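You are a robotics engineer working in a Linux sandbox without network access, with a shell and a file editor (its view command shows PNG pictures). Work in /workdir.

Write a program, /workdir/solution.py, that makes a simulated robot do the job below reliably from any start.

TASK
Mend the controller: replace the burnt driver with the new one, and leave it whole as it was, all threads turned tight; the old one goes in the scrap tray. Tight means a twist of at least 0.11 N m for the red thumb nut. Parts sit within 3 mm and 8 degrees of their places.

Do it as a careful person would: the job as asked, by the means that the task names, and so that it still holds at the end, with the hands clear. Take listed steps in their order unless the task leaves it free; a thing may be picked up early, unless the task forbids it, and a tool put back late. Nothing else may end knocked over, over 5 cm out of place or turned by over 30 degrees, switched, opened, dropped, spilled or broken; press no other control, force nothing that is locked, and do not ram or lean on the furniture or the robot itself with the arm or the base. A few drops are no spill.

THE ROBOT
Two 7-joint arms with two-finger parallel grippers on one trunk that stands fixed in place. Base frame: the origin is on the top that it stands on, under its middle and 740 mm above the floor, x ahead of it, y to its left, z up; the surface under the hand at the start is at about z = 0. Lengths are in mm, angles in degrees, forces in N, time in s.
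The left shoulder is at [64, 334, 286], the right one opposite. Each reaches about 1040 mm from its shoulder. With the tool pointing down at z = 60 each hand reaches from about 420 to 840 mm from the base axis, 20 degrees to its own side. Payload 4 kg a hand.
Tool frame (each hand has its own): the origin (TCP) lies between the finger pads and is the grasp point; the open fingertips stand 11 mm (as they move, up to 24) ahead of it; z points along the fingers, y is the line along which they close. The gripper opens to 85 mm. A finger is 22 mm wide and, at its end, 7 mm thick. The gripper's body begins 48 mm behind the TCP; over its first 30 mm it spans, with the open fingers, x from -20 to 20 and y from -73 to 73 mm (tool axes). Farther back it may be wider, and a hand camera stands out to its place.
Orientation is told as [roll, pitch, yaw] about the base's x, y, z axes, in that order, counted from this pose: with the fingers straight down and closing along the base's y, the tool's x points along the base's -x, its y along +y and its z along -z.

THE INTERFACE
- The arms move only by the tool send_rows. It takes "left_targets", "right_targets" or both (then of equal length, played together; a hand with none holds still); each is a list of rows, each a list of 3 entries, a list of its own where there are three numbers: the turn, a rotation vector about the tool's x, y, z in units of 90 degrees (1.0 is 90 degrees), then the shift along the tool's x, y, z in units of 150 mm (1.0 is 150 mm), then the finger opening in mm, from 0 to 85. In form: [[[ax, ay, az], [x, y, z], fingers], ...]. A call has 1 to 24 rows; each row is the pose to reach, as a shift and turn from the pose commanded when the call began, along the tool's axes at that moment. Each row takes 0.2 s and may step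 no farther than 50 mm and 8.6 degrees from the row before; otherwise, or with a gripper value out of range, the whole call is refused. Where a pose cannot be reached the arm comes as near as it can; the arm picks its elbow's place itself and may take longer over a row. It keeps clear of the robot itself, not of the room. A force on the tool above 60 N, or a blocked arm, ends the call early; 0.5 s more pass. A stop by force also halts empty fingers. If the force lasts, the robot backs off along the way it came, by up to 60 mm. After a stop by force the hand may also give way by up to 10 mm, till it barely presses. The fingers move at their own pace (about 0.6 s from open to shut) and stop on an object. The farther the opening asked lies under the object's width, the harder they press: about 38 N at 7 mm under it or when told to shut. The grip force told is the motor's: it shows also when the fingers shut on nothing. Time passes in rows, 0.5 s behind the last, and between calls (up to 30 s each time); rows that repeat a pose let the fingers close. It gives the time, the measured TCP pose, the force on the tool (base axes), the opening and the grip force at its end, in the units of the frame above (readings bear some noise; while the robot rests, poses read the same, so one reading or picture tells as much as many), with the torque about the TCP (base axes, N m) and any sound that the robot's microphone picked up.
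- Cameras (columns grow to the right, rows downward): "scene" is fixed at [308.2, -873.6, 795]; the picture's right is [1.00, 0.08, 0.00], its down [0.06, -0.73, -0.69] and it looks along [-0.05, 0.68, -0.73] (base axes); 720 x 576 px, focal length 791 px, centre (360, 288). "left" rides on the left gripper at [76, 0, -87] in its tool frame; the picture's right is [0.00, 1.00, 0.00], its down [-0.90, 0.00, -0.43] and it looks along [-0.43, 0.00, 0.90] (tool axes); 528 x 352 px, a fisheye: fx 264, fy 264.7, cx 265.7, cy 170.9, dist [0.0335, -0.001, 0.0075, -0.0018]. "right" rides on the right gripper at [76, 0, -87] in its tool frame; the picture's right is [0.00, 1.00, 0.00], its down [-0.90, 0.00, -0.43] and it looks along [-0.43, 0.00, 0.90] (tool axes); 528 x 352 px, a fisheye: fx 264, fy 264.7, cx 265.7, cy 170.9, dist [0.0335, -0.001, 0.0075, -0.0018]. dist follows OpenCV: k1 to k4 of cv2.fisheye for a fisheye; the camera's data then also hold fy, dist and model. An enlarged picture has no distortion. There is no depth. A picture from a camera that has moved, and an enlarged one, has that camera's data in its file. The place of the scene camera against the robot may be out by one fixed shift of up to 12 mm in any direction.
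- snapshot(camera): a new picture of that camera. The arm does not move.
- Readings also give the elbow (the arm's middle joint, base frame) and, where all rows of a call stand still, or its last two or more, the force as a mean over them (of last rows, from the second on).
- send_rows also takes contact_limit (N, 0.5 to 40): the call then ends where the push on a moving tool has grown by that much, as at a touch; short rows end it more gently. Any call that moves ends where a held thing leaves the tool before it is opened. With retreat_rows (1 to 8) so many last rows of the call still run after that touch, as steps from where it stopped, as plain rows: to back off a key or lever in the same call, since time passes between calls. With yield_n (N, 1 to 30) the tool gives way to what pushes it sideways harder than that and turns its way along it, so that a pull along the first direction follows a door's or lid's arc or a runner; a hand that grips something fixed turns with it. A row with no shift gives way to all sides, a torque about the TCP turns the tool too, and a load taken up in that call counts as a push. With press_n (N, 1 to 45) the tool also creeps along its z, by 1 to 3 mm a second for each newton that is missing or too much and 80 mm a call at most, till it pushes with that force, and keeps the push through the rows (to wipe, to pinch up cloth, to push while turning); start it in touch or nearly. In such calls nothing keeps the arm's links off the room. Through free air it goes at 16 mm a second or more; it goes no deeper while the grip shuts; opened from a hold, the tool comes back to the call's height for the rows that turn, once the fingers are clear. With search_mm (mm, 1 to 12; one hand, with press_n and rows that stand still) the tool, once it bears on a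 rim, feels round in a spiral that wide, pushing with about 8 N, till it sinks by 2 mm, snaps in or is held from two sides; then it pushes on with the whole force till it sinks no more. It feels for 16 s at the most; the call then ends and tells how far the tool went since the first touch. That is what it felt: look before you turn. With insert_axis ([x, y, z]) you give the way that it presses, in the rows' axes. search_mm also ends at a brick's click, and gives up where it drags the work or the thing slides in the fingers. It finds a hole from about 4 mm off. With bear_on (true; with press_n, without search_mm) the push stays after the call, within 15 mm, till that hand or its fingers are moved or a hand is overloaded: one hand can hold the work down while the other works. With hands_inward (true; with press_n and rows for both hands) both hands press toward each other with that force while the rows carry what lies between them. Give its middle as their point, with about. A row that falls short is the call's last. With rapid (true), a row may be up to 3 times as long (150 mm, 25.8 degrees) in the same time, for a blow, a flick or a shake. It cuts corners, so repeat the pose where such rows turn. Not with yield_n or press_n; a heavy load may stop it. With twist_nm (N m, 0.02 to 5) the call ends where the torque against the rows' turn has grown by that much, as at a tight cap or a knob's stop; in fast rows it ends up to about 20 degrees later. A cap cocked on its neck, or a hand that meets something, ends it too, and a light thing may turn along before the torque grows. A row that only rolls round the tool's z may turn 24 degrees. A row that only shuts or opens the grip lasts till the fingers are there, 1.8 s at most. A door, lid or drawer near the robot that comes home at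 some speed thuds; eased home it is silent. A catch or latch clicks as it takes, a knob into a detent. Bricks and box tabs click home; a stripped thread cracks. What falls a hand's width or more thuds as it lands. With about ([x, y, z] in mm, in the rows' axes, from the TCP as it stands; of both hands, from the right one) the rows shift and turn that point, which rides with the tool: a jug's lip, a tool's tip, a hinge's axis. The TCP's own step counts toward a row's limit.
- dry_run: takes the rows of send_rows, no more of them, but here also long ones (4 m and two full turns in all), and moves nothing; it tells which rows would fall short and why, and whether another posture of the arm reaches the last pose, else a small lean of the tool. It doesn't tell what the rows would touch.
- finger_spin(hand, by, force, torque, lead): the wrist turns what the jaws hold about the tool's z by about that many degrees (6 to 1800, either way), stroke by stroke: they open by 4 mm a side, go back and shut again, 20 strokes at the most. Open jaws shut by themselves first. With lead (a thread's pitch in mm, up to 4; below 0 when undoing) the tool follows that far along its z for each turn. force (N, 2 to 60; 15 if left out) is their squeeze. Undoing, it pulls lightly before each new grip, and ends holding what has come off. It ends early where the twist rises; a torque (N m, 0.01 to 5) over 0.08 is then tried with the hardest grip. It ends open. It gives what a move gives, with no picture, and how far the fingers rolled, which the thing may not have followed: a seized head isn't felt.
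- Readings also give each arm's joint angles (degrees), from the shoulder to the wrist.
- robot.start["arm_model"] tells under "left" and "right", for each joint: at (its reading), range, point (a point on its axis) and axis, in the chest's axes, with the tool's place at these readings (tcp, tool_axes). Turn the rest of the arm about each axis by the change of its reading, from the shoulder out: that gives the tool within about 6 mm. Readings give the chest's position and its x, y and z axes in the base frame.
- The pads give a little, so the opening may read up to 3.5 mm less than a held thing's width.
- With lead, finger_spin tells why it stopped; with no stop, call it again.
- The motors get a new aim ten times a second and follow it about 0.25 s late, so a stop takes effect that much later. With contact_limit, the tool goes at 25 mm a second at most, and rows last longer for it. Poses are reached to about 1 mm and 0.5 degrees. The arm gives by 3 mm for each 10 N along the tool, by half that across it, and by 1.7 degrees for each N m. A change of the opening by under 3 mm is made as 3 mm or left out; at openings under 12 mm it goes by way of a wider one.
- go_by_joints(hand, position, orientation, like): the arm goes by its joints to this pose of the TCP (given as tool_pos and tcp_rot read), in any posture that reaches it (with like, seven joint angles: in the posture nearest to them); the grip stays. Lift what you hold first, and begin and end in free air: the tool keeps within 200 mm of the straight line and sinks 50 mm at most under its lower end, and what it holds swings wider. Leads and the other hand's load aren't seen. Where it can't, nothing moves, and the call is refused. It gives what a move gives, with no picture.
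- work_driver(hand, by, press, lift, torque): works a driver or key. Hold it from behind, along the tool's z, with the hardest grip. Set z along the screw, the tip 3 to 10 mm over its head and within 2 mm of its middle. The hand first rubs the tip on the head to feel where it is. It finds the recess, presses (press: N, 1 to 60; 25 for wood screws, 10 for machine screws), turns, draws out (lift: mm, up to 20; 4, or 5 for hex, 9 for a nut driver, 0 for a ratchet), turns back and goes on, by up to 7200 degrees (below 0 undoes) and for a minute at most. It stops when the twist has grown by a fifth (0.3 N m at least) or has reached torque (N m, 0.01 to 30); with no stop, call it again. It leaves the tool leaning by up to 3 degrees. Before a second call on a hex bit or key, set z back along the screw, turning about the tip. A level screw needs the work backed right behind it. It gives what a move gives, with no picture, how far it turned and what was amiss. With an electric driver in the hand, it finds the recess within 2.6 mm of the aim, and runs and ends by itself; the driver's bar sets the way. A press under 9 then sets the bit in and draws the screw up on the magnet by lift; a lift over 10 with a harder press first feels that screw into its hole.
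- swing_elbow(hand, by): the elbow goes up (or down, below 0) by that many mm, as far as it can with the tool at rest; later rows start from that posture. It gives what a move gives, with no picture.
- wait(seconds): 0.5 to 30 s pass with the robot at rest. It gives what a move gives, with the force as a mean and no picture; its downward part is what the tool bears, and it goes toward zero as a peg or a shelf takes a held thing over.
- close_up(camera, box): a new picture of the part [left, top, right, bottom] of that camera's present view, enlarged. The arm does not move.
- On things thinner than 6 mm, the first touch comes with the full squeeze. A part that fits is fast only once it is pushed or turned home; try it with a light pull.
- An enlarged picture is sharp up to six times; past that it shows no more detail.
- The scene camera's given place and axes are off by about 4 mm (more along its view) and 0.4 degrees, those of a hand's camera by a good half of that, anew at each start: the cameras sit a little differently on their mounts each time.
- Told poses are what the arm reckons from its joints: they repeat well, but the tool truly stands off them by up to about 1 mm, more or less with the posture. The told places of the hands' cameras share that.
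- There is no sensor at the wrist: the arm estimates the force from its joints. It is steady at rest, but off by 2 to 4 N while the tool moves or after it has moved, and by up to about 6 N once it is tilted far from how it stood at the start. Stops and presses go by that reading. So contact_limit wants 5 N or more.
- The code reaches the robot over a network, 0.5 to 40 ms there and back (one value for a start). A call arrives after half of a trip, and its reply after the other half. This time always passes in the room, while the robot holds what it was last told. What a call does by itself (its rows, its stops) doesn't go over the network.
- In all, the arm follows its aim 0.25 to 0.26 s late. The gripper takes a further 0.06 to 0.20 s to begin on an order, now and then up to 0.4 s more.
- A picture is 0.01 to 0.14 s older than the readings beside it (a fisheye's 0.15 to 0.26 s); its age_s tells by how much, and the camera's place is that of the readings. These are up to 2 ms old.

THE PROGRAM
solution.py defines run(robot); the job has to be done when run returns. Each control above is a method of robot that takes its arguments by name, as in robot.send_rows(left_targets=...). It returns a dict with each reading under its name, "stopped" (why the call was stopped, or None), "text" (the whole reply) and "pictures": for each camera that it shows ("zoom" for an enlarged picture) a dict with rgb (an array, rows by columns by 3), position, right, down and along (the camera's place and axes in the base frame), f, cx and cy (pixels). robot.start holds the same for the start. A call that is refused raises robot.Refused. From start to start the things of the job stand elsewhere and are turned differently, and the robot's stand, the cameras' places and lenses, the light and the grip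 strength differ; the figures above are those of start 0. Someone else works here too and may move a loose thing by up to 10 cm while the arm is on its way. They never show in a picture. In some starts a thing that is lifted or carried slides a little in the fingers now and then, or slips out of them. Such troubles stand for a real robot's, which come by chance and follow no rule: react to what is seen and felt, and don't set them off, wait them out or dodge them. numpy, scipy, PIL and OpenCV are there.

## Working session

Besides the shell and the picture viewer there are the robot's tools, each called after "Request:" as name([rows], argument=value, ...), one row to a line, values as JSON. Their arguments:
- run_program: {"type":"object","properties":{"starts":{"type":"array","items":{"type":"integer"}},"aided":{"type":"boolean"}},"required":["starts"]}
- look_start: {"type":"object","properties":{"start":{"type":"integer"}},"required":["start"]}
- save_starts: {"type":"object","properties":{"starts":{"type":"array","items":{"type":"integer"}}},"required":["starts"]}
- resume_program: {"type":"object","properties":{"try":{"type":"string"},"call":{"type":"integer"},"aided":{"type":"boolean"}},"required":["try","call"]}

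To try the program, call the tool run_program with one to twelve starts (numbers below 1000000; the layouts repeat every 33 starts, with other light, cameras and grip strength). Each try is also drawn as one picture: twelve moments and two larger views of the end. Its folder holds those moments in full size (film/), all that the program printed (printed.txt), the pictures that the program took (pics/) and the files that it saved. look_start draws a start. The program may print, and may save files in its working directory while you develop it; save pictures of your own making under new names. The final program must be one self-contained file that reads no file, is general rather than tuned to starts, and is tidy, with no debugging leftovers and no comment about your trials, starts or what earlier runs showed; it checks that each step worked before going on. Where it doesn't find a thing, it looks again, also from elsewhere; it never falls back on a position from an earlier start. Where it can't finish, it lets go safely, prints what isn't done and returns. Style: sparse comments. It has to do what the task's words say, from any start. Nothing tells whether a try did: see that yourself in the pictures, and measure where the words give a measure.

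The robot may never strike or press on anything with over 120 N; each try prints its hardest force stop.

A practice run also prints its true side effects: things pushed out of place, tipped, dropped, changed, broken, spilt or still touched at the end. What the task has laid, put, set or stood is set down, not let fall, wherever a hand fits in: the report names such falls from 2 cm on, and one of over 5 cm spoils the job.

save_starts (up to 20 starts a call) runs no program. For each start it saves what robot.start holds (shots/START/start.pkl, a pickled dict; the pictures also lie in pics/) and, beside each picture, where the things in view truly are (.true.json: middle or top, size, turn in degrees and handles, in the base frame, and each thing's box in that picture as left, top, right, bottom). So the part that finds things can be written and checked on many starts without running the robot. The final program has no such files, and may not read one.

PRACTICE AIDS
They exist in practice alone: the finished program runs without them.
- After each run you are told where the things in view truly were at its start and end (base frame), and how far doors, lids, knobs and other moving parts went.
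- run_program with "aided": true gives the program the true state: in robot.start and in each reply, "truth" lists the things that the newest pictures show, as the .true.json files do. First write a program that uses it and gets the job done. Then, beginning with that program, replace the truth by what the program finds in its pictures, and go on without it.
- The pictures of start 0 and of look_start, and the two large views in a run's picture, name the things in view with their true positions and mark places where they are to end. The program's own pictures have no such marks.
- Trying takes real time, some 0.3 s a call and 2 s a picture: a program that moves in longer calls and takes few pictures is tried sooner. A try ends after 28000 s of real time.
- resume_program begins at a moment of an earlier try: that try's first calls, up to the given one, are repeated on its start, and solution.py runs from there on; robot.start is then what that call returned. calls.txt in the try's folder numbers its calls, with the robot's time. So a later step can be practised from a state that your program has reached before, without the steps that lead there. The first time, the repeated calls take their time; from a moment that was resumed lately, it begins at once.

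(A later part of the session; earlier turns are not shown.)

```bash
cd /workdir && cat src/9_job.py; cat dev/hook.py
```

```text
STROKE_ROW = 22.5
STROKE_OPENING, TIGHTENING_GRIP = 29, 12
AIMS = np.array([(0, 0), (0, 0), (1, 0), (-1, 0), (0, 1), (0, -1)])


class Job(Rescue):
    """The steps of the repair. Each looks at how things stand, so it can be tried again."""

    def __init__(self, robot):
        super().__init__(robot)
        self.socket_x = self.hood_yaw = None
        self.slid = np.zeros(3)

    def survey(self):
        for arm in self.arms:
            arm.line(arm.frame_at(np.r_[arm.stance[:2], max(arm.stance[2], REST_HEIGHT), arm.stance[3], 0]))
            arm.settle()
        room = self.room
        views = [self.hand_view(arm) for arm in self.arms]
        scene = self.scene_view()
        for _ in range(4):
            leaflet, score = match(views + [scene], LEAFLET_PATTERN, (150, 0, 0), 700, range(0, 360, 4), 8)
            if score > 0.4:
                room.leaflet = leaflet
                break
            views.append(self.scout(room.cells[~room.table & (length(room.cells - (150, 0, 0)) < 450)]))
        room.place_walls()
        wanted = (self.controller, self.tray, self.spare)
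        for thing in wanted:
            thing.frame = self.spot(thing, views + [scene], 750)
        for thing in wanted:
            if thing.frame is None:
                self.locate(thing)
        self.refine_survey(scene)
        self.hood_yaw = self.controller.frame.yaw
        self.hood.frame = self.hood_seat()
        for nut in self.nuts:
            nut.frame = self.nut_seat(nut)

    def refine_survey(self, scene):
        """A hand's camera is better placed than the scene's, and tells by how much that one is out."""
        room, controller = self.room, self.controller
        view = self.scout(controller.frame(lattice((-110, 0, 110), (-110, 0, 110), 0)))
        near, far = (self.spot(controller, [one], 60) for one in (view, scene))
        controller.frame = near or controller.frame
        if near and far and apart(near, far) < 30:
            self.scene_shift += near.p - far.p
            scene.camera = scene.camera.shifted(near.p - far.p)
        if room.leaflet:
            yaws = room.leaflet.yaw + np.arange(-4, 5, 2)
            room.leaflet, _ = match([view, scene], LEAFLET_PATTERN, room.leaflet.p, 40, yaws)

    def hood_seat(self):
        """The hood goes back the way round that it came off."""
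        frame = self.controller.frame
        return level(*frame.p[:2], HOOD_SEAT, self.hood_yaw + wrap(frame.yaw - self.hood_yaw, 180))

    def nut_seat(self, nut):
        return self.hood_seat() @ level(nut.stud_x, 0, NUT_SEAT - HOOD_SEAT)

    def socket(self):
        return self.controller.frame @ level(self.socket_x, 0, DRIVER_SEAT)

    def stroke_room(self, arm, nut, seat):
        """The middle yaw and the half angle of the longest stroke that the arm can make, and its worth."""
        toward = bearing(seat.p - arm.shoulder) + 180
        for half in (67.5, 45, 33, 22.5):
            swept = np.linspace(-half, half, 9)
            yaws = toward + np.arange(half - 150, 151 - half, 10)
            places = lattice(*seat.p, np.add.outer(yaws, swept).ravel())
            stances, swings = holding_stances(places, (*nut.handle, 0, 0)), np.tile(0.8 * np.abs(swept) + 10, len(yaws))
            room = self.room.clearance(arm, stances, STROKE_OPENING, lean=2.5, swing=swings).reshape(-1, 9).min(1)
            room = np.minimum(room, self.rate(arm, nut, stances[4::9]))
            scores = np.minimum(room, 18) - np.abs(yaws - toward) / 20 - 100 * (room < 2)
            if scores.max() > -50:
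                return yaws[scores.argmax()], half, half / 3 + scores.max()
        return toward, 0, -np.inf

    def choose_stroke(self, nut, seat):
        choices = []
        for arm in self.arms:
            yaw, half, worth = self.stroke_room(arm, nut, seat)
            grip = np.array([*nut.handle, yaw - seat.yaw, 0])
            cramped = 8 * ramp(length(seat.p[:2] - arm.shoulder[:2]), 330, 230)
            effort = self.effort(arm, holding_stances(place_of(seat), grip))[0]
            choices.append((worth - cramped - effort / 2, arm, grip, half))
        worth, *choice = max(choices, key=lambda choice: choice[0])
        if np.isinf(worth):
            raise Trouble("neither hand has room to turn a thumb nut")
        return choice

    def stroke(self, arm, axis, half, rise, squeeze, **options):
        """Lets go of a nut, turns back, grips it and turns it from -half to half while it rises."""
        def sweep_to(begin, end, z_begin, z_end):
            n = int(max(np.ceil(abs(end - begin) / STROKE_ROW - 0.05), 1))
            steps = np.linspace((z_begin, begin), (z_end, end), n + 1)[1:]
            return [axis @ level(0, 0, z, turn) for z, turn in steps]

        now = axis.inverse() @ arm.frame
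        axis = arm.frame @ level(0, 0, -now.p[2], -now.yaw)
        back = sweep_to(now.yaw, -half, now.p[2], 0)
        forth = sweep_to(-half, half, 0, rise)
        frames = [arm.frame] + back + [back[-1]] * 2
        orders = [STROKE_OPENING] * (len(frames) - 1) + [squeeze]
        if options:
            return arm.send(frames, orders) or arm.send(forth, **options)
        return arm.send(frames + forth, orders + [squeeze] * len(forth))

    def centred(self, arm, nut, axis):
        """Opens the fingers and gives the axis for the next strokes, where the nut is seen to be."""
        arm.fingers(STROKE_OPENING)
        arm.settle(0.3)
        nut.frame = level(*axis.p[:2], nut.frame.p[2], nut.frame.yaw)
        if not self.measure(nut, arm, doubt=6) or apart(nut.frame, axis) > 6:
            arm.rise(HOVER)
            raise Trouble("a thumb nut is no longer between the fingers")
        axis = Frame(nut.frame(nut.handle), axis.R)
        arm.line(axis @ level(0, 0, 0, (axis.inverse() @ arm.frame).yaw))
        return axis

    def holds_fast(self, arm, nut, force):
        """Tries to lift a gripped nut; tells whether its thread keeps it down."""
        height = arm.frame.p[2]
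        return arm.rise(12, 1.5, contact_limit=force) and arm.grips(nut) and arm.frame.p[2] < height + 4

    def unscrew(self, nut):
        if not nut.fitted:
            return
        self.make_room()
        nut.frame = level(*self.nut_seat(nut).p[:2], nut.frame.p[2])
        arm, grip, half = self.approach(nut, lambda: self.choose_stroke(nut, nut.frame))
        self.go_down_to(arm, nut, grip)
        axis, height, turns = arm.frame, nut.frame.p[2] - NUT_SEAT, half / 180
        for count in range(1, int(13 / turns)):
            rise = np.clip(THREAD_LENGTH + 0.3 - height, 0, THREAD_PITCH * turns)
            self.stroke(arm, axis, half, rise, TIGHTENING_GRIP if count < 3 else nut.squeeze)
            height += THREAD_PITCH * turns
            axis, nut.frame = axis.shifted(rise * UP), nut.frame.shifted(rise * UP)
            if height > THREAD_LENGTH + 0.3 and arm.grips(nut):
                gripped = arm.frame
                if not arm.rise(12, 1.5, contact_limit=7) and arm.grips(nut):
                    arm.load, nut.held = nut, Frame(-np.array(nut.handle))
                    return self.put_aside(arm)
                arm.fingers(STROKE_OPENING)
                arm.line(gripped)
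            if count * turns % 1.5 < turns or not arm.grips(nut):
                axis = self.centred(arm, nut, axis)
        arm.fingers(nut.opening)
        raise Trouble("a thumb nut does not come off")

    def grip_hood(self):
        hood = self.hood
        hood.frame = self.hood_seat()
        arm, grip, _ = self.approach(hood, lambda: self.choose_grip(hood, None))
        self.controller.frame = hood.frame.shifted(-HOOD_SEAT * UP)
        self.go_down_to(arm, hood, grip)
        self.grasp(arm, hood)
        return arm

    def slide(self, shift):
        """Draws the controller over the table by its hood."""
        arm = self.grip_hood()
        start = arm.frame
        arm.line(start.shifted(shift), 4, contact_limit=25)
        motion = level(*(arm.frame.p - start.p)[:2])
        self.let_go(arm, self.hood.frame)
        self.carry_fitted(motion)
        self.controller.frame, self.slid = motion @ self.controller.frame, self.slid + motion.p

    def make_room(self):
        """Slides the controller a little if it stands where a nut cannot be turned."""
        def worth(shift):
            return min(max(self.stroke_room(arm, nut, self.nut_seat(nut).shifted(shift))[2] for arm in self.arms)
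                       for nut in self.nuts) - length(shift) / 2

        if np.isinf(worth(0 * UP)):
            outline = self.controller.frame(lattice(np.linspace(-78, 78, 5), (-42, 0, 42), 0))
            shifts = [far * heading(angle) for far in (35, 50, 70) for angle in range(0, 360, 30)]
            shifts = [shift for shift in shifts if self.room.bareness(outline + shift, self.controller).min() > 8]
            if shifts:
                self.slide(max(shifts, key=worth))

    def slide_back(self):
        if length(self.slid) > 20:
            self.slide(-self.slid * (1 - 12 / length(self.slid)))

    def take_off_hood(self):
        self.controller.pattern = HOODED_PATTERN
        if self.hood.fitted:
            arm = self.grip_hood()
            self.lift(arm)
            self.put_aside(arm)
        self.controller.pattern = OPEN_PATTERN

    def look_at_controller(self, arms, tours, yaw=None):
        for _ in range(5):
            arm, (stance,) = self.viewpoints(arms, self.controller.frame.p, tours, yaw)
            self.move(arm, stance, None if arm.load else 85)
            # Only the open controller shows which way round it stands.
            if self.measure(self.controller, arm, either_way=self.socket_x is None):
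                return arm
            arm.failed.append(stance)
            self.locate(self.controller, arm)
        raise Trouble("the controller cannot be made out")

    def find_burnt(self):
        arm = self.look_at_controller(self.arms, [[(45, 0)]])
        sinks = [self.controller.frame(lattice(x + np.linspace(-6, 6, 9), (-2, 2.5, 7), 40)) for x in SOCKETS_X]
        view = arm.picture(np.vstack(sinks), border=30)
        purple = np.array([votes([view], "purple", sink).mean() for sink in sinks])
        if np.sort(purple)[1] - purple.min() < 0.5:
            raise Trouble("no driver looks burnt")
        self.socket_x = SOCKETS_X[purple.argmin()]

    def tray_goals(self):
        return dict.fromkeys(self.arms, turned_places(self.tray.frame(lattice((-20, 0, 20), 0, 4)), 30))

    def pull_burnt(self):
        burnt, controller = self.burnt, self.controller
        for _ in range(5):
            burnt.frame = self.socket()
            arm, grip, _ = self.choose_grip(burnt, self.tray_goals())
            self.hover(arm, holding_stances(place_of(burnt.frame), grip)[0], burnt.opening)
            if not self.measure(controller, arm, doubt=-15):
                self.locate(controller, arm)
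            elif apart(self.socket(), burnt.frame) < 6:
                burnt.frame = self.socket()
                self.go_down_to(arm, burnt, grip)
                self.grasp(arm, burnt)
                self.lift(arm)
                controller.filled.remove(self.socket_x)
                return arm
        raise Trouble("the controller cannot be made out")

    def scrap_burnt(self):
        burnt = self.burnt
        arm = self.pull_burnt() if self.socket_x in self.controller.filled else self.fetch(burnt, self.tray_goals())
        for _ in range(6):
            places = self.tray_goals()[arm]
            stances = holding_stances(places, stance_of(burnt.held.inverse()))
            room = self.rate(arm, burnt, stances)
            if room.max() <= 0:
                self.put_aside(arm, self.tray_goals())
                arm = self.fetch(burnt, self.tray_goals())
                continue
            best = (np.minimum(room, 15) - self.effort(arm, stances) - 100 * (room <= 0)).argmax()
            self.hover(arm, stances[best], height=TRAVEL_HEIGHT - stances[best, 2])
            expected = self.tray.frame
            self.locate(self.tray, arm)
            if apart(self.tray.frame, expected) < 10:
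                return self.set_down(arm, level(*places[best]).shifted(self.tray.frame.p - expected.p))
        raise Trouble("the scrap tray cannot be reached")

    def bring_over(self, arm, stance, height, doubt):
        """Carries the load over its place on the controller, following that if it has moved."""
        for _ in range(5):
            expected = stance()
            self.hover(arm, expected, height=height)
            if not self.measure(self.controller, arm, doubt):
                self.find_again(self.controller, arm)
            elif length(stance()[:2] - expected[:2]) < 6:
                return self.measure_held(arm)
        raise Trouble("the controller cannot be made out")

    def touch_socket(self, arm, aim):
        """Sets the driver's pins on the socket, until one picture shows both in line."""
        for start in (7, 2, 2, 2):
            if self.lower(arm, self.socket() @ level(*aim, PIN_LENGTH), start, force=5, beyond=8) < -4:
                return
            self.measure_both(arm, self.socket()(lattice((-34, 34), (-24, 42), 0)), DRIVER_SEAT + PIN_LENGTH)
            if np.abs((self.socket().inverse() @ arm.frame @ self.spare.held).p[:2] - aim).max() < 0.45:
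                return

    def fit_spare(self):
        spare, controller = self.spare, self.controller
        arm = self.fetch(spare, dict.fromkeys(self.arms, place_of(self.socket())))
        self.bring_over(arm, lambda: self.holding_at(arm, self.socket()), 50, -15)
        arm.line(arm.frame_at(self.holding_at(arm, self.socket())).shifted(26 * UP))
        arm.rise(-13, 5, contact_limit=8)
        for aim in AIMS * 0.8:
            self.touch_socket(arm, aim)
            arm.rise(-PIN_LENGTH - 18, 1.5, contact_limit=27)
            self.check_hold(arm)
            if "snap" in arm.reply["text"]:
                break
            arm.rise(3)
        else:
            arm.rise(30)
            raise Trouble("the new driver does not go in")
        controller.filled.append(self.socket_x)
        self.let_go(arm, self.socket())
        self.measure(controller, arm, doubt=-15)

    def put_on_hood(self):
        hood = self.hood
        arm = self.fetch(hood, dict.fromkeys(self.arms, place_of(self.hood_seat())))
        known = self.controller.frame
        self.look_at_controller([arm], [[(35, -115)], [(35, 115)]], self.holding_at(arm, self.hood_seat())[3])
        if apart(known, self.controller.frame) < 9 and abs(wrap(known.yaw - self.controller.frame.yaw)) < 3:
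            self.controller.frame = known
        self.hover(arm, self.holding_at(arm, self.hood_seat()), height=60)
        self.measure_both(arm, (arm.frame @ hood.held)(hood.box(10)))
        short = self.lower(arm, self.hood_seat().shifted(18 * UP), start=38, force=7, beyond=0, step=5)
        for aim in AIMS * 1.5 if short < 3 else ():
            self.measure_both(arm, (arm.frame @ hood.held)(hood.box(15)))
            if self.lower(arm, self.hood_seat() @ level(*aim), start=17, force=8) < 2.5:
                self.controller.pattern = HOODED_PATTERN
                return self.let_go(arm, self.hood_seat())
            arm.line(arm.frame.shifted((HOOD_SEAT + 18 - (arm.frame @ hood.held).p[2]) * UP))
        arm.rise(50)
        raise Trouble("the hood does not go on")

    def start_nut(self, arm, nut):
        """Turns a nut onto its stud under a light push, and keeps hold of it until it stands a light pull."""
        def stance():
            seat = self.nut_seat(nut)
            return np.r_[seat(nut.handle), self.stroke_room(arm, nut, seat)[0], 0]

        for aim in AIMS * 1.5:
            self.bring_over(arm, stance, 30, 0)
            nut.held = Frame(nut.held.p)
            start = level(*self.find_stud(arm, self.nut_seat(nut)) + (*aim, THREAD_LENGTH), arm.stance[3])
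            self.lower(arm, start, start=9, force=5)
            for stir, turns in ((0, range(7, 29, 7)), (1.2, range(3, 43, 3))):
                stirred = [stir * heading(10 * turn) * (turn < turns[-1]) for turn in turns]
                arm.send([arm.frame @ level(*shift, -turn) for shift, turn in zip(stirred, turns)], press_n=5)
                self.check_hold(arm)
                if (arm.frame @ nut.held).p[2] < start.p[2] + 1:
                    break
            if self.holds_fast(arm, nut, 5):
                nut.frame, nut.held, arm.load = start, None, None
                return
        raise Trouble("a thumb nut does not go over its stud")

    def screw_on(self, nut):
        self.make_room()
        if not nut.fitted:
            arm = self.choose_stroke(nut, self.nut_seat(nut))[0]
            self.fetch(nut, {arm: turned_places(self.nut_seat(nut).p)})
            self.start_nut(arm, nut)
        else:
            arm, grip, _ = self.approach(nut, lambda: self.choose_stroke(nut, nut.frame))
            self.go_down_to(arm, nut, grip)
        yaw, half, _ = self.stroke_room(arm, nut, nut.frame)
        axis = self.centred(arm, nut, arm.frame_at(np.r_[nut.frame(nut.handle), yaw, 0]))
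        turns, stops = max(half, STROKE_ROW) / 180, 0
        for count in range(1, int(9 / turns)):
            rise = -np.clip(nut.frame.p[2] - NUT_SEAT, 0, THREAD_PITCH * turns)
            stops = stops + 1 if self.stroke(arm, axis, -180 * turns, rise, TIGHTENING_GRIP, twist_nm=0.25) else 0
            if stops < 2:
                axis, nut.frame = axis.shifted(rise * UP), nut.frame.shifted(rise * UP)
            if count * turns % 1.5 < turns or stops or not arm.grips(nut):
                axis = self.centred(arm, nut, axis)
            if stops >= 2 and nut.frame.p[2] < NUT_SEAT + 1.2 and self.nip_up(arm, nut, axis):
                arm.fingers(nut.opening)
                return arm.rise(HOVER)
            if stops >= 5:
                break
        arm.fingers(nut.opening)
        arm.rise(HOVER)
        self.unscrew(nut)
        raise Trouble("a thumb nut does not run down its thread")

    def nip_up(self, arm, nut, axis):
        """Twists a seated nut until the fingers slip, and lets go without easing back; tells whether it is tight."""
        begin = axis @ level(0, 0, 0, STROKE_ROW)
        arm.send(arm.spaced([begin, begin @ level(0, 0, 0, -8)]))
        idle = arm.read("wrist_torque")[2]
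        arm.fingers(TIGHTENING_GRIP)
        twists = []
        for _ in range(5):
            arm.send([arm.frame @ level(0, 0, 0, -turn) for turn in (3.5, 7)])
            twists.append(arm.read("wrist_torque")[2] - idle)
        tight = arm.grips(nut) and sorted(twists)[-2] > TIGHT
        arm.fingers(STROKE_OPENING)
        return tight

    def withdraw(self):
        work = np.array([(*thing.frame.p, 90) for thing in self.things if thing.frame] or [(0, 0, 0, 0)])
        for arm in sorted(self.arms, key=lambda arm: arm.frame.p[2]):
            self.rest(arm, work)

    def steps(self):
        first, second = self.nuts
        return [("find the parts", self.survey),
                ("take off the first thumb nut", lambda: self.unscrew(first)),
                ("take off the second thumb nut", lambda: self.unscrew(second)),
                ("take off the hood", self.take_off_hood),
                ("find the burnt driver", self.find_burnt),
                ("put the burnt driver in the scrap tray", self.scrap_burnt),
                ("fit the new driver", self.fit_spare),
                ("put the hood back", self.put_on_hood),
                ("tighten the second thumb nut", lambda: self.screw_on(second)),
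                ("tighten the first thumb nut", lambda: self.screw_on(first)),
                ("slide the controller back", self.slide_back),
                ("take the hands away", self.withdraw)]

    def tidy_up(self):
        """After trouble: sets down what is held and picks up what has fallen."""
        for arm in self.arms:
            self.check_hold(arm)
            if arm.load:
                self.put_aside(arm)
        for thing in self.things:
            if thing.astray:
                thing.decoys = []
                self.retrieve(thing)

    def attempt(self, name, step):
        for arm in self.arms:
            arm.failed = []
        for _ in range(6):
            try:
                self.tidy_up()
                step()
                return True
            except (Trouble, self.robot.Refused) as trouble:
                print(f"{name}: {trouble}")
        return False

    def give_up(self):
        """Eases any load down where it is, lets go and takes the hands away."""
        try:
            for arm in self.arms:
                if arm.load:
                    while arm.frame.p[2] > 5 and not arm.rise(-min(arm.frame.p[2] - 4, 70), 3, contact_limit=8):
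                        pass
                    self.let_go(arm, arm.frame @ arm.load.held)
                elif arm.read("finger_force") > 5:
                    arm.fingers(min(arm.read("opening") + 12, 85))
            self.withdraw()
        except (Trouble, self.robot.Refused) as trouble:
            print(f"letting go: {trouble}")


def run(robot):
    job = Job(robot)
    steps = job.steps()
    while steps and job.attempt(*steps[0]):
        steps.pop(0)
    if steps:
        job.give_up()
    print("Not done: " + "; ".join(name for name, _ in steps) if steps else "The controller is mended.")
import pickle, traceback, builtins, time, os
_S = {'n': 0, 'truth': None, 'step': ''}
def log(*a):
    with open('log.txt', 'a') as f: builtins.print(*a, file=f)
def print(*a):
    log('PRINT', *a); builtins.print(str(a[0])[:110])
def _f(v, n=1): return ' '.join(f'{x:.{n}f}' for x in v)
def _fr(f): return 'None' if f is None else f'{_f(f.p)} y{f.yaw:.1f} t{f.tilt:.1f}'
_N = {'plotter controller': 'C', 'fan hood': 'H', 'driver': 'D', 'burnt driver': 'B', 'red thumb nut': 'N', 'scrap tray': 'T', 'leaflet': 'L'}
class Proxy:
    def __init__(s, r): s.r = r; s.start = r.start; s.Refused = r.Refused
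    def __getattr__(s, name):
        def call(**k):
            try: r = getattr(s.r, name)(**k)
            except s.r.Refused as e: log('REFUSED', name, e); raise
            _S['n'] += 1
            h = k.get('hand') or ('left' if 'left_targets' in k else 'right' if 'right_targets' in k else None)
            fs = [f.name for f in traceback.extract_stack()[:-1] if f.name not in ('call', 'send', 'line', 'w', '<lambda>')][-2:]
            if h:
                o = {a: b for a, b in k.items() if not a.endswith('targets') and a != 'hand'}
                extra = ' '.join(l for l in r['text'].split('\n') if not l.startswith(('left', 'right', 'chest', 'clock', 'stopped', 'truth')))[:150]
                log(f"#{_S['n']} t{r['clock']} {'/'.join(fs)} {h[0]}{len(k.get(h + '_targets', []))} {o or ''} p {_f(r[h + '_tool_pos'])} r {_f(r[h + '_tcp_rot'])} F {_f(r[h + '_wrist_force'])} Tz {r[h + '_wrist_torque'][2]} o{r[h + '_opening']} g{r[h + '_finger_force']} q {_f(r[h + '_joint angles'], 0)}", ('STOP ' + r['stopped'][:130]) if r['stopped'] else '', extra)
            else:
                _S['truth'] = r.get('truth')
                log(f"#{_S['n']} t{r.get('clock')} {'/'.join(fs)} {name} {k.get('camera')}", 'TRUE', ' | '.join(f"{_N[t['name']]} {_f(t['centre'], 0)} y{t['yaw']:.0f} t{t['tilt']}" for t in r.get('truth') or [] if 'centre' in t and t['name'] in _N))
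            return r
        return call
def _wrap(cls, name, after):
    old = getattr(cls, name)
    def w(*a, **k):
        r = old(*a, **k); after(r, *a); return r
    setattr(cls, name, w)
def _keep(v):
    if not hasattr(v, 'n'): v.n = _S['n']; v.truth = _S['truth']
def _dump(v, **k):
    os.makedirs('v', exist_ok=True)
    d = dict(v.__dict__); d['colours'] = None; d['clear'] = cv2.imencode('.png', v.clear.astype(np.uint8))[1]; d['rgb'] = cv2.imencode('.png', v.rgb)[1]; d['camera'] = (v.camera.p, v.camera.R)
    pickle.dump((d, k), open(f'v/{v.n:04d}_{k["kind"]}.pkl', 'wb'))
_wrap(View, '__init__', lambda r, v, *a: (_keep(v), _S.update(view=v)))
_fit = fit
def fit(view, parts, guess, *a, **k):
    r = _fit(view, parts, guess, *a, **k); view.best = max(getattr(view, 'best', 0), r[1]); return r
_match = match
def match(views, pattern, *a, **k):
    r = _match(views, pattern, *a, **k); log('   match', [n for n, p in globals().items() if p is pattern][0], _fr(r[0]), f'{r[1]:.2f}'); return r
_pr = lambda f: None if f is None else (f.p, f.R)
def _meas(r, s, t, arm, *a):
    v = _S['view']; log('   MEASURE', t.name, r, _fr(t.frame), f'share {v.best:.2f}')
    _dump(v, kind=t.name.split()[0] + ('open' if t.pattern is OPEN_PATTERN else ''), frame=_pr(t.frame), hand=_pr(arm.frame), side=arm.side, ok=r, filled=list(s.controller.filled), step=_S['step'])
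def _held(r, s, arm, *a):
    v = _S['view']; t = arm.load; f = arm.frame @ t.held; c = f(t.size * UP / 2)
    tt = sorted([x for x in v.truth or [] if 'centre' in x and abs(x['size'][2] - t.size[2]) < 1], key=lambda x: length(x['centre'] - c))
    log('   HELD', t.name, r, _f(stance_of(t.held.inverse())), f'share {v.best:.2f}', *([f"err {_f((c - tt[0]['centre']) @ arm.frame.R)} tt{tt[0]['tilt']}"] if tt else []))
    _dump(v, kind='held' + t.name.split()[0], frame=_pr(f), hand=_pr(arm.frame), side=arm.side, ok=r, ctl=_pr(s.controller.frame), filled=list(s.controller.filled))
def _cal(r, s, arm):
    v = _S['view']; log('   CAL', arm.side, arm.calibrated, _f(arm.mount.p), f'{v.best:.2f}'); _dump(v, kind='cal', hand=_pr(arm.frame), opening=arm.read('opening'), mount=_pr(arm.mount), side=arm.side)
_wrap(Sight, 'measure', _meas); _wrap(Sight, 'measure_held', _held); _wrap(Sight, 'calibrate', _cal)
_wrap(Sight, 'scene_view', lambda v, *a: _dump(v, kind='scene')); _wrap(Sight, 'hand_view', lambda v, *a: _dump(v, kind='wide'))
_wrap(Sight, 'spot', lambda r, s, t, *a: t.pattern or log('   spot', t.name, _fr(r)))
_wrap(Hands, 'choose_grip', lambda r, s, t, *a: log('   grip', t.name, r[0].side, _f(r[1]), r[2]))
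_wrap(Job, 'choose_stroke', lambda r, *a: log('   stroke', r[0].side, _f(r[1]), r[2]))
_wrap(Job, 'touch_socket', lambda r, s, arm, *a: log('   pins off', _f(s.socket().inverse()((arm.frame @ s.spare.held).p), 2)))
_wrap(Hands, 'lower', lambda r, *a: log(f'   lower short {r:.1f}'))
_wrap(Job, 'stroke', lambda r, s, arm, *a: log('   swivel %.0f' % arm.elbow_aside()[0]) if _S['n'] % 5 == 0 else 0)
_att = Job.attempt
def _attempt(s, name, step):
    log('=====', name); _S['step'] = name; _S['job'] = s
    rb = s.robot; s.robot = None
    for a in s.arms: a.robot = None
    try: pickle.dump(_state(s), open(f'state_{_S["n"]}.pkl', 'wb'))
    finally:
        s.robot = rb
        for a in s.arms: a.robot = rb
    return _att(s, name, step)
def _state(s):
    import io
    class P(pickle.Pickler):
        def persistent_id(p, o):
            if isinstance(o, type) and globals().get(o.__name__) is o: return o.__name__
            if isinstance(o, list):
                for n in ('OPEN_PATTERN', 'CLOSED_PATTERN', 'HOODED_PATTERN'):
                    if globals()[n] is o: return n
    b = io.BytesIO(); P(b).dump(s); import zlib; return zlib.compress(b.getvalue(), 1)
Job.attempt = _attempt
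_run = run
RESUME = None
def run(robot):
    try:
        if RESUME:
            import io, zlib
            class U(pickle.Unpickler):
                def persistent_load(p, n): return globals()[n]
            old = U(io.BytesIO(zlib.decompress(pickle.load(open(f'/workdir/runs/{RESUME[0]}/state_{RESUME[1]}.pkl', 'rb'))))).load(); _S['n'] = RESUME[1]
            def init(s, rb):
                s.__dict__.update(old.__dict__); s.robot = rb
                for a in s.arms: a.robot = rb
            Job.__init__ = init; st = Job.steps; Job.steps = lambda s: st(s)[RESUME[2]:RESUME[3]]
        _run(Proxy(robot))
    except Exception: log(traceback.format_exc()); builtins.print('EXC', traceback.format_exc()[-250:])
_route = Room.route
def _rt(s, arm, goal, opening):
    t = time.process_time()
    try: return _route(s, arm, goal, opening)
    except Trouble:
        job = _S['job']; rb = job.robot; job.robot = None
        for a in job.arms: a.robot = None
        job.fail = (arm.side, goal, opening); pickle.dump(_state(job), open(f'route_{_S["n"]}.pkl', 'wb')); job.robot = rb
        for a in job.arms: a.robot = rb
        log('   NOROUTE', arm.side, _f(arm.stance), '->', _f(goal), _f(s.clearance(arm, [arm.stance, goal], opening, arm.load, others=True)), _f(s.clearance(arm, [arm.stance, goal], opening, arm.load))); raise
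    finally:
        if time.process_time() - t > 1: log(f'   slow route {time.process_time() - t:.1f}')
Room.route = _rt
_wrap(Arm, 'picture', lambda v, *a: _S.update(pics=_S.get('pics', [])[-1:] + [v]))
def _insp(r, s, t):
    c = t.frame(t.size * UP / 2); v = _S['pics'][-1]
    tt = sorted([x for x in v.truth or [] if 'centre' in x and x['name'].split()[-1] == t.name.split()[-1]], key=lambda x: length(x['centre'] - c))
    log('   INSPECT', t.name, r, _f(c), f'tilt {t.frame.tilt:.0f} yaw {t.frame.yaw:.0f} share {getattr(v, "best", 0):.2f}', *([f"true {_f(tt[0]['centre'], 0)} tilt {tt[0]['tilt']} yaw {tt[0]['yaw']}"] if tt else []))
    for v in _S['pics']: _dump(v, kind='insp' + t.name.split()[0], frame=_pr(t.frame), ok=r)
_wrap(Rescue, 'inspect', _insp)
```

Request:
run_program(starts=[1,32,22,31,13,15,16,17,18,0,5,25], aided=true)

```text
start 1: the program ran to its end; ended at 699 s after 385 calls; force stops 0; side effects: none; picture: runs/027_start1/film.png
truly, at the start (base frame, mm): plotter controller middle [90.0, -158.0, 33.0], turned 83.0 degrees; fan hood middle [90.0, -158.0, 36.0], turned 83.0 degrees; driver middle [5.0, 143.0, 11.0], turned 101.0 degrees; red thumb nut middle [84.0, -214.0, 63.0], turned 83.0 degrees; red thumb nut middle [97.0, -103.0, 63.0], turned 83.0 degrees; scrap tray top [181.0, 57.0, 4.0], turned 124.0 degrees; scrap tray middle [181.0, 57.0, 14.0], turned 124.0 degrees; spares holder middle [155.0, 215.0, 6.0], turned 90.0 degrees
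truly, at the end (base frame, mm): plotter controller middle [90.0, -127.0, 33.0], turned 85.0 degrees; fan hood middle [177.0, -284.0, 20.0], turned 121.0 degrees; driver middle [87.0, -159.0, 34.0], turned 85.0 degrees; driver middle [92.0, -95.0, 34.0], turned 85.0 degrees; driver middle [90.0, -127.0, 32.0], turned 85.0 degrees; red thumb nut middle [204.0, -144.0, 7.0], turned -86.0 degrees; red thumb nut middle [255.0, -71.0, 7.0], turned 84.0 degrees; burnt driver middle [178.0, 58.0, 15.0], turned 90.0 degrees; scrap tray top [181.0, 57.0, 4.0], turned 124.0 degrees; scrap tray middle [181.0, 57.0, 14.0], turned 124.0 degrees; spares holder middle [155.0, 215.0, 6.0], turned 90.0 degrees
take off the second thumb nut: the thumb nut slipped out
take off the second thumb nut: the left arm does not get there
take off the second thumb nut: the left arm does not get there
take off the second thumb nut: the left arm does not get there
take off the second thumb nut: the left arm does not get there
take off the hood: the left arm does not get there
take off the hood: the left arm does not get there
put the hood back: neither hand can get at the hood
put the hood back: neither hand can get at the hood
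put the hood back: neither hand can get at the hood
put the hood back: neither hand can get at the hood
put the hood back: neither hand can get at the hood
put the hood back: neither hand can get at the hood
Not done: put the hood back; tighten the second thumb nut; tighten the first thumb nut; slide the controller b

start 32: the program ran to its end; ended at 755 s after 425 calls; force stops 0; side effects: none; picture: runs/027_start32/film.png
truly, at the start (base frame, mm): plotter controller middle [114.0, 181.0, 33.0], turned -99.0 degrees; fan hood middle [114.0, 181.0, 36.0], turned -99.0 degrees; driver middle [213.0, 14.0, 11.0], turned 71.0 degrees; red thumb nut middle [123.0, 236.0, 63.0], turned -99.0 degrees; red thumb nut middle [106.0, 126.0, 63.0], turned -99.0 degrees; scrap tray top [261.0, 175.0, 4.0], turned 119.0 degrees; leaflet middle [479.0, 181.0, 133.0], turned -82.0 degrees; scrap tray middle [261.0, 175.0, 14.0], turned 119.0 degrees; spares holder middle [95.0, -65.0, 6.0], turned -90.0 degrees
truly, at the end (base frame, mm): plotter controller middle [122.0, 168.0, 33.0], turned -98.0 degrees; fan hood middle [121.0, 169.0, 36.0], turned -98.0 degrees; driver middle [122.0, 168.0, 33.0], turned -98.0 degrees; red thumb nut middle [130.0, 223.0, 63.0], turned -89.0 degrees; red thumb nut middle [114.0, 113.0, 63.0], turned 140.0 degrees; burnt driver middle [269.0, 155.0, 15.0], turned -120.0 degrees; scrap tray top [261.0, 175.0, 4.0], turned 119.0 degrees; spares holder middle [95.0, -65.0, 6.0], turned -90.0 degrees; scrap tray middle [261.0, 175.0, 14.0], turned 119.0 degrees
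The controller is mended.

start 22: the program ran to its end; ended at 657 s after 345 calls; force stops 0; side effects: none; picture: runs/027_start22/film.png
truly, at the start (base frame, mm): plotter controller middle [151.0, -181.0, 33.0], turned -62.0 degrees; fan hood middle [151.0, -181.0, 36.0], turned -62.0 degrees; driver middle [234.0, -313.0, 11.0], turned 99.0 degrees; red thumb nut middle [125.0, -132.0, 63.0], turned -62.0 degrees; red thumb nut middle [178.0, -230.0, 63.0], turned -62.0 degrees; scrap tray top [322.0, -267.0, 4.0], turned 54.0 degrees; leaflet middle [535.0, -137.0, 133.0], turned -34.0 degrees; spares holder middle [325.0, -474.0, 6.0], turned -45.0 degrees; scrap tray middle [322.0, -267.0, 14.0], turned 54.0 degrees
truly, at the end (base frame, mm): plotter controller middle [154.0, -180.0, 33.0], turned -63.0 degrees; fan hood middle [153.0, -179.0, 36.0], turned -64.0 degrees; driver middle [154.0, -180.0, 32.0], turned -63.0 degrees; red thumb nut middle [128.0, -130.0, 63.0], turned -28.0 degrees; red thumb nut middle [179.0, -230.0, 63.0], turned -168.0 degrees; burnt driver middle [311.0, -285.0, 15.0], turned -60.0 degrees; scrap tray top [322.0, -267.0, 4.0], turned 54.0 degrees
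The controller is mended.

start 31: the program ran to its end; ended at 739 s after 359 calls; force stops 0; side effects: none; picture: runs/027_start31/film.png
truly, at the start (base frame, mm): plotter controller middle [306.0, 417.0, 33.0], turned -118.0 degrees; fan hood middle [306.0, 417.0, 36.0], turned -118.0 degrees; driver middle [259.0, 178.0, 11.0], turned 124.0 degrees; red thumb nut middle [332.0, 466.0, 63.0], turned -118.0 degrees; red thumb nut middle [280.0, 367.0, 63.0], turned -118.0 degrees; scrap tray top [148.0, 145.0, 4.0], turned -9.0 degrees; leaflet middle [329.0, 28.0, 133.0], turned -126.0 degrees; scrap tray middle [148.0, 145.0, 14.0], turned -9.0 degrees
truly, at the end (base frame, mm): plotter controller middle [304.0, 415.0, 33.0], turned -117.0 degrees; fan hood middle [304.0, 414.0, 36.0], turned -117.0 degrees; driver middle [304.0, 415.0, 32.0], turned -117.0 degrees; red thumb nut middle [329.0, 464.0, 63.0], turned -55.0 degrees; red thumb nut middle [278.0, 365.0, 63.0], turned 26.0 degrees; burnt driver middle [165.0, 142.0, 15.0], turned 180.0 degrees; scrap tray top [148.0, 145.0, 4.0], turned -9.0 degrees; leaflet middle [329.0, 28.0, 133.0], turned -126.0 degrees
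The controller is mended.

start 13: the program ran to its end; ended at 314 s after 136 calls; force stops 0; side effects: none; picture: runs/027_start13/film.png
truly, at the start (base frame, mm): plotter controller middle [263.0, 233.0, 33.0], turned -81.0 degrees; fan hood middle [263.0, 233.0, 36.0], turned -81.0 degrees; driver middle [150.0, 268.0, 11.0], turned -115.0 degrees; red thumb nut middle [255.0, 289.0, 63.0], turned -81.0 degrees; red thumb nut middle [272.0, 178.0, 63.0], turned -81.0 degrees; scrap tray top [196.0, -17.0, 4.0], turned -172.0 degrees; leaflet middle [494.0, 161.0, 133.0], turned -84.0 degrees; scrap tray middle [196.0, -17.0, 14.0], turned -172.0 degrees; spares holder middle [95.0, -65.0, 6.0], turned -90.0 degrees
truly, at the end (base frame, mm): plotter controller middle [265.0, 233.0, 33.0], turned -80.0 degrees; fan hood middle [124.0, 133.0, 20.0], turned 34.0 degrees; driver middle [270.0, 201.0, 34.0], turned -80.0 degrees; driver middle [150.0, 268.0, 11.0], turned -115.0 degrees; red thumb nut middle [150.0, 162.0, 7.0], turned 64.0 degrees; red thumb nut middle [330.0, 90.0, 7.0], turned 42.0 degrees; burnt driver middle [265.0, 233.0, 34.0], turned -80.0 degrees; scrap tray top [196.0, -17.0, 4.0], turned -172.0 degrees; scrap tray middle [196.0, -17.0, 14.0], turned -172.0 degrees; spares holder middle [95.0, -65.0, 6.0], turned -90.0 degrees
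take off the hood: the hood finds no footing there
take off the hood: the hood finds no footing there
take off the hood: the hood finds no footing there
take off the hood: the hood finds no footing there
take off the hood: the hood finds no footing there
take off the hood: the hood slipped out
Not done: take off the hood; find the burnt driver; put the burnt driver in the scrap tray; fit the new driver

start 15: the program ran to its end; ended at 773 s after 412 calls; force stops 0; side effects: none; picture: runs/027_start15/film.png
truly, at the start (base frame, mm): plotter controller middle [286.0, -216.0, 33.0], turned -20.0 degrees; fan hood middle [286.0, -216.0, 36.0], turned -20.0 degrees; driver middle [192.0, -355.0, 11.0], turned 64.0 degrees; red thumb nut middle [233.0, -197.0, 63.0], turned -20.0 degrees; red thumb nut middle [339.0, -235.0, 63.0], turned -20.0 degrees; scrap tray top [394.0, -415.0, 4.0], turned 142.0 degrees; leaflet middle [539.0, -71.0, 133.0], turned -45.0 degrees; scrap tray middle [394.0, -415.0, 14.0], turned 142.0 degrees; spares holder middle [325.0, -474.0, 6.0], turned -45.0 degrees
truly, at the end (base frame, mm): plotter controller middle [291.0, -217.0, 33.0], turned -18.0 degrees; fan hood middle [291.0, -217.0, 36.0], turned -18.0 degrees; driver middle [260.0, -207.0, 34.0], turned -18.0 degrees; driver middle [321.0, -227.0, 34.0], turned -18.0 degrees; driver middle [291.0, -217.0, 32.0], turned -18.0 degrees; red thumb nut middle [237.0, -200.0, 63.0], turned 139.0 degrees; red thumb nut middle [344.0, -235.0, 63.0], turned 63.0 degrees; burnt driver middle [379.0, -400.0, 15.0], turned -60.0 degrees; scrap tray top [394.0, -415.0, 4.0], turned 142.0 degrees
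take off the second thumb nut: a thumb nut is no longer between the fingers
put the hood back: the hood slipped out
The controller is mended.

start 16: the program ran to its end; ended at 728 s after 383 calls; force stops 0; side effects: none; picture: runs/027_start16/film.png
truly, at the start (base frame, mm): plotter controller middle [242.0, -274.0, 33.0], turned -30.0 degrees; fan hood middle [242.0, -274.0, 36.0], turned -30.0 degrees; driver middle [174.0, -414.0, 11.0], turned 158.0 degrees; red thumb nut middle [193.0, -246.0, 63.0], turned -30.0 degrees; red thumb nut middle [290.0, -301.0, 63.0], turned -30.0 degrees; scrap tray top [393.0, -378.0, 4.0], turned 2.0 degrees; leaflet middle [467.0, -110.0, 133.0], turned -53.0 degrees; spares holder middle [325.0, -474.0, 6.0], turned -45.0 degrees; scrap tray middle [393.0, -378.0, 14.0], turned 2.0 degrees
truly, at the end (base frame, mm): plotter controller middle [242.0, -272.0, 33.0], turned -30.0 degrees; fan hood middle [241.0, -271.0, 36.0], turned -30.0 degrees; driver middle [242.0, -272.0, 32.0], turned -30.0 degrees; red thumb nut middle [193.0, -244.0, 63.0], turned -150.0 degrees; red thumb nut middle [290.0, -300.0, 63.0], turned -120.0 degrees; burnt driver middle [398.0, -379.0, 15.0], turned -31.0 degrees; scrap tray top [393.0, -378.0, 4.0], turned 2.0 degrees
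The controller is mended.

start 17: the program ran to its end; ended at 697 s after 347 calls; force stops 0; side effects: none; picture: runs/027_start17/film.png
truly, at the start (base frame, mm): plotter controller middle [206.0, -260.0, 33.0], turned -62.0 degrees; fan hood middle [206.0, -260.0, 36.0], turned -62.0 degrees; driver middle [178.0, -468.0, 11.0], turned 110.0 degrees; red thumb nut middle [179.0, -211.0, 63.0], turned -62.0 degrees; red thumb nut middle [232.0, -310.0, 63.0], turned -62.0 degrees; scrap tray top [358.0, -348.0, 4.0], turned 129.0 degrees; leaflet middle [390.0, -29.0, 133.0], turned -30.0 degrees; spares holder middle [325.0, -474.0, 6.0], turned -45.0 degrees; scrap tray middle [358.0, -348.0, 14.0], turned 129.0 degrees
truly, at the end (base frame, mm): plotter controller middle [206.0, -260.0, 33.0], turned -62.0 degrees; fan hood middle [206.0, -260.0, 36.0], turned -62.0 degrees; driver middle [221.0, -288.0, 34.0], turned -62.0 degrees; driver middle [206.0, -260.0, 32.0], turned -62.0 degrees; red thumb nut middle [180.0, -210.0, 63.0], turned 137.0 degrees; red thumb nut middle [233.0, -309.0, 63.0], turned 56.0 degrees; burnt driver middle [347.0, -336.0, 15.0], turned -60.0 degrees; scrap tray top [358.0, -348.0, 4.0], turned 129.0 degrees; leaflet middle [390.0, -29.0, 133.0], turned -30.0 degrees
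The controller is mended.

start 18: the program ran to its end; ended at 696 s after 362 calls; force stops 0; side effects: none; picture: runs/027_start18/film.png
truly, at the start (base frame, mm): plotter controller middle [276.0, -201.0, 33.0], turned -59.0 degrees; fan hood middle [276.0, -201.0, 36.0], turned -59.0 degrees; driver middle [458.0, -424.0, 11.0], turned -5.0 degrees; red thumb nut middle [247.0, -153.0, 63.0], turned -59.0 degrees; red thumb nut middle [306.0, -249.0, 63.0], turned -59.0 degrees; scrap tray top [192.0, -351.0, 4.0], turned 130.0 degrees; leaflet middle [419.0, -28.0, 133.0], turned -56.0 degrees; spares holder middle [325.0, -474.0, 6.0], turned -45.0 degrees; scrap tray middle [192.0, -351.0, 14.0], turned 130.0 degrees
truly, at the end (base frame, mm): plotter controller middle [276.0, -200.0, 33.0], turned -60.0 degrees; fan hood middle [276.0, -200.0, 36.0], turned -60.0 degrees; driver middle [260.0, -172.0, 34.0], turned -60.0 degrees; driver middle [292.0, -227.0, 34.0], turned -60.0 degrees; driver middle [276.0, -200.0, 32.0], turned -60.0 degrees; red thumb nut middle [248.0, -151.0, 63.0], turned -80.0 degrees; red thumb nut middle [304.0, -248.0, 63.0], turned 17.0 degrees; burnt driver middle [206.0, -370.0, 15.0], turned -60.0 degrees; scrap tray top [192.0, -351.0, 4.0], turned 130.0 degrees; leaflet middle [419.0, -28.0, 133.0], turned -56.0 degrees
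The controller is mended.

start 0: the program ran to its end; ended at 824 s after 446 calls; force stops 0; side effects: none; picture: runs/027_start0/film.png
truly, at the start (base frame, mm): plotter controller middle [210.0, -173.0, 33.0], turned 11.0 degrees; fan hood middle [210.0, -173.0, 36.0], turned 11.0 degrees; driver middle [338.0, -408.0, 11.0], turned 57.0 degrees; red thumb nut middle [155.0, -183.0, 63.0], turned 11.0 degrees; red thumb nut middle [265.0, -163.0, 63.0], turned 11.0 degrees; scrap tray top [353.0, -318.0, 4.0], turned -45.0 degrees; leaflet middle [381.0, 38.0, 133.0], turned -41.0 degrees; scrap tray middle [353.0, -318.0, 14.0], turned -45.0 degrees; spares holder middle [254.0, -403.0, 6.0], turned -45.0 degrees
truly, at the end (base frame, mm): plotter controller middle [210.0, -171.0, 33.0], turned 8.0 degrees; fan hood middle [210.0, -172.0, 36.0], turned 8.0 degrees; driver middle [178.0, -176.0, 34.0], turned 8.0 degrees; driver middle [241.0, -167.0, 34.0], turned 8.0 degrees; driver middle [210.0, -171.0, 32.0], turned 8.0 degrees; red thumb nut middle [154.0, -180.0, 63.0], turned -149.0 degrees; red thumb nut middle [265.0, -163.0, 63.0], turned 54.0 degrees; burnt driver middle [341.0, -310.0, 15.0], turned 30.0 degrees; scrap tray top [354.0, -318.0, 4.0], turned -45.0 degrees; leaflet middle [381.0, 38.0, 133.0], turned -41.0 degrees; spares holder middle [254.0, -403.0, 6.0], turned -45.0 degrees
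put the hood back: the left arm has no clear way there
put the hood back: the left arm has no clear way there
The controller is mended.

start 5: the program ran to its end; ended at 787 s after 398 calls; force stops 0; side effects: none; picture: runs/027_start5/film.png
truly, at the start (base frame, mm): plotter controller middle [325.0, 297.0, 33.0], turned -75.0 degrees; fan hood middle [325.0, 297.0, 36.0], turned -75.0 degrees; driver middle [238.0, 149.0, 11.0], turned -130.0 degrees; red thumb nut middle [311.0, 352.0, 63.0], turned -75.0 degrees; red thumb nut middle [339.0, 243.0, 63.0], turned -75.0 degrees; scrap tray top [128.0, 111.0, 4.0], turned -76.0 degrees; leaflet middle [468.0, 80.0, 133.0], turned -137.0 degrees; scrap tray middle [128.0, 111.0, 14.0], turned -76.0 degrees
truly, at the end (base frame, mm): plotter controller middle [320.0, 300.0, 33.0], turned -77.0 degrees; fan hood middle [320.0, 299.0, 36.0], turned -77.0 degrees; driver middle [320.0, 300.0, 32.0], turned -77.0 degrees; red thumb nut middle [307.0, 354.0, 63.0], turned 65.0 degrees; red thumb nut middle [333.0, 245.0, 63.0], turned -75.0 degrees; burnt driver middle [123.0, 129.0, 15.0], turned -60.0 degrees; scrap tray top [128.0, 111.0, 4.0], turned -76.0 degrees; scrap tray middle [128.0, 111.0, 14.0], turned -76.0 degrees; leaflet middle [468.0, 80.0, 133.0], turned -137.0 degrees; spares holder middle [21.0, 170.0, 6.0], turned -135.0 degrees
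take off the second thumb nut: a thumb nut is no longer between the fingers
The controller is mended.

start 25: the program ran to its end; ended at 633 s after 322 calls; force stops 0; side effects: none; picture: runs/027_start25/film.png
truly, at the start (base frame, mm): plotter controller middle [250.0, 198.0, 33.0], turned -135.0 degrees; fan hood middle [250.0, 198.0, 36.0], turned -135.0 degrees; driver middle [254.0, 32.0, 11.0], turned -14.0 degrees; red thumb nut middle [289.0, 238.0, 63.0], turned -135.0 degrees; red thumb nut middle [211.0, 158.0, 63.0], turned -135.0 degrees; scrap tray top [79.0, 130.0, 4.0], turned -33.0 degrees; leaflet middle [521.0, 45.0, 133.0], turned -90.0 degrees; spares holder middle [95.0, -65.0, 6.0], turned -90.0 degrees; scrap tray middle [79.0, 130.0, 14.0], turned -33.0 degrees
truly, at the end (base frame, mm): plotter controller middle [250.0, 199.0, 33.0], turned -135.0 degrees; fan hood middle [250.0, 198.0, 36.0], turned -135.0 degrees; driver middle [250.0, 199.0, 32.0], turned -135.0 degrees; red thumb nut middle [290.0, 238.0, 63.0], turned -74.0 degrees; red thumb nut middle [210.0, 159.0, 63.0], turned 41.0 degrees; burnt driver middle [91.0, 116.0, 15.0], turned -120.0 degrees; scrap tray top [79.0, 130.0, 4.0], turned -33.0 degrees; spares holder middle [95.0, -65.0, 6.0], turned -90.0 degrees; scrap tray middle [79.0, 130.0, 14.0], turned -33.0 degrees
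The controller is mended.
```

```bash
cd /workdir && cat dev/lg.py; grep -n "PRINT\|=====" runs/027_start13/log.txt | cut -c1-120; grep -n "PRINT\|=====" runs/027_start1/log.txt | cut -c1-120
```

```text
import sys,re,glob
# lg.py run from to [things] [-q]
a=sys.argv[1:]; d=glob.glob(f'/workdir/runs/*{a[0]}')[-1] if not a[0].startswith('runs') else a[0]
lo,hi=int(a[1]),int(a[2]); th=a[3] if len(a)>3 else ''; n=0
for l in open(d+'/log.txt'):
    l=l.rstrip(); m=re.match(r'#(\d+)',l)
    if m: n=int(m[1])
    if not lo<=n<=hi: continue
    if 'TRUE' in l:
        h,t=l.split('TRUE'); l=h.split()[0]+' '+' '.join(h.split()[-2:])+' '+'|'.join(x.strip() for x in t.split('|') if x.strip()[:1] in th and x.strip())
    if '-q' not in a: l=re.sub(r' q( -?\d+){7}','',l)
    l=re.sub(r"\{'(\w)\w+': ([\d.]+)\}",r'\1\2',l); l=l.replace('_PATTERN','').replace(' t0.0','').replace('  ',' ')
    print(l[:200])
1:===== find the parts
22:===== take off the first thumb nut
87:===== take off the second thumb nut
145:===== take off the hood
163:PRINT take off the hood: the hood finds no footing there
170:PRINT take off the hood: the hood finds no footing there
179:PRINT take off the hood: the hood finds no footing there
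186:PRINT take off the hood: the hood finds no footing there
193:PRINT take off the hood: the hood finds no footing there
196:PRINT take off the hood: the hood slipped out
198:PRINT Not done: take off the hood; find the burnt driver; put the burnt driver in the scrap tray; fit the new driver
1:===== find the parts
19:===== take off the first thumb nut
104:===== take off the second thumb nut
157:PRINT take off the second thumb nut: the thumb nut slipped out
210:PRINT take off the second thumb nut: the left arm does not get there
217:PRINT take off the second thumb nut: the left arm does not get there
222:PRINT take off the second thumb nut: the left arm does not get there
415:PRINT take off the second thumb nut: the left arm does not get there
593:===== take off the hood
614:PRINT take off the hood: the left arm does not get there
635:PRINT take off the hood: the left arm does not get there
645:===== find the burnt driver
652:===== put the burnt driver in the scrap tray
677:===== fit the new driver
741:===== put the hood back
755:PRINT put the hood back: neither hand can get at the hood
756:PRINT put the hood back: neither hand can get at the hood
757:PRINT put the hood back: neither hand can get at the hood
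758:PRINT put the hood back: neither hand can get at the hood
759:PRINT put the hood back: neither hand can get at the hood
760:PRINT put the hood back: neither hand can get at the hood
764:PRINT Not done: put the hood back; tighten the second thumb nut; tighten the first thumb nut; slide the controller b
```

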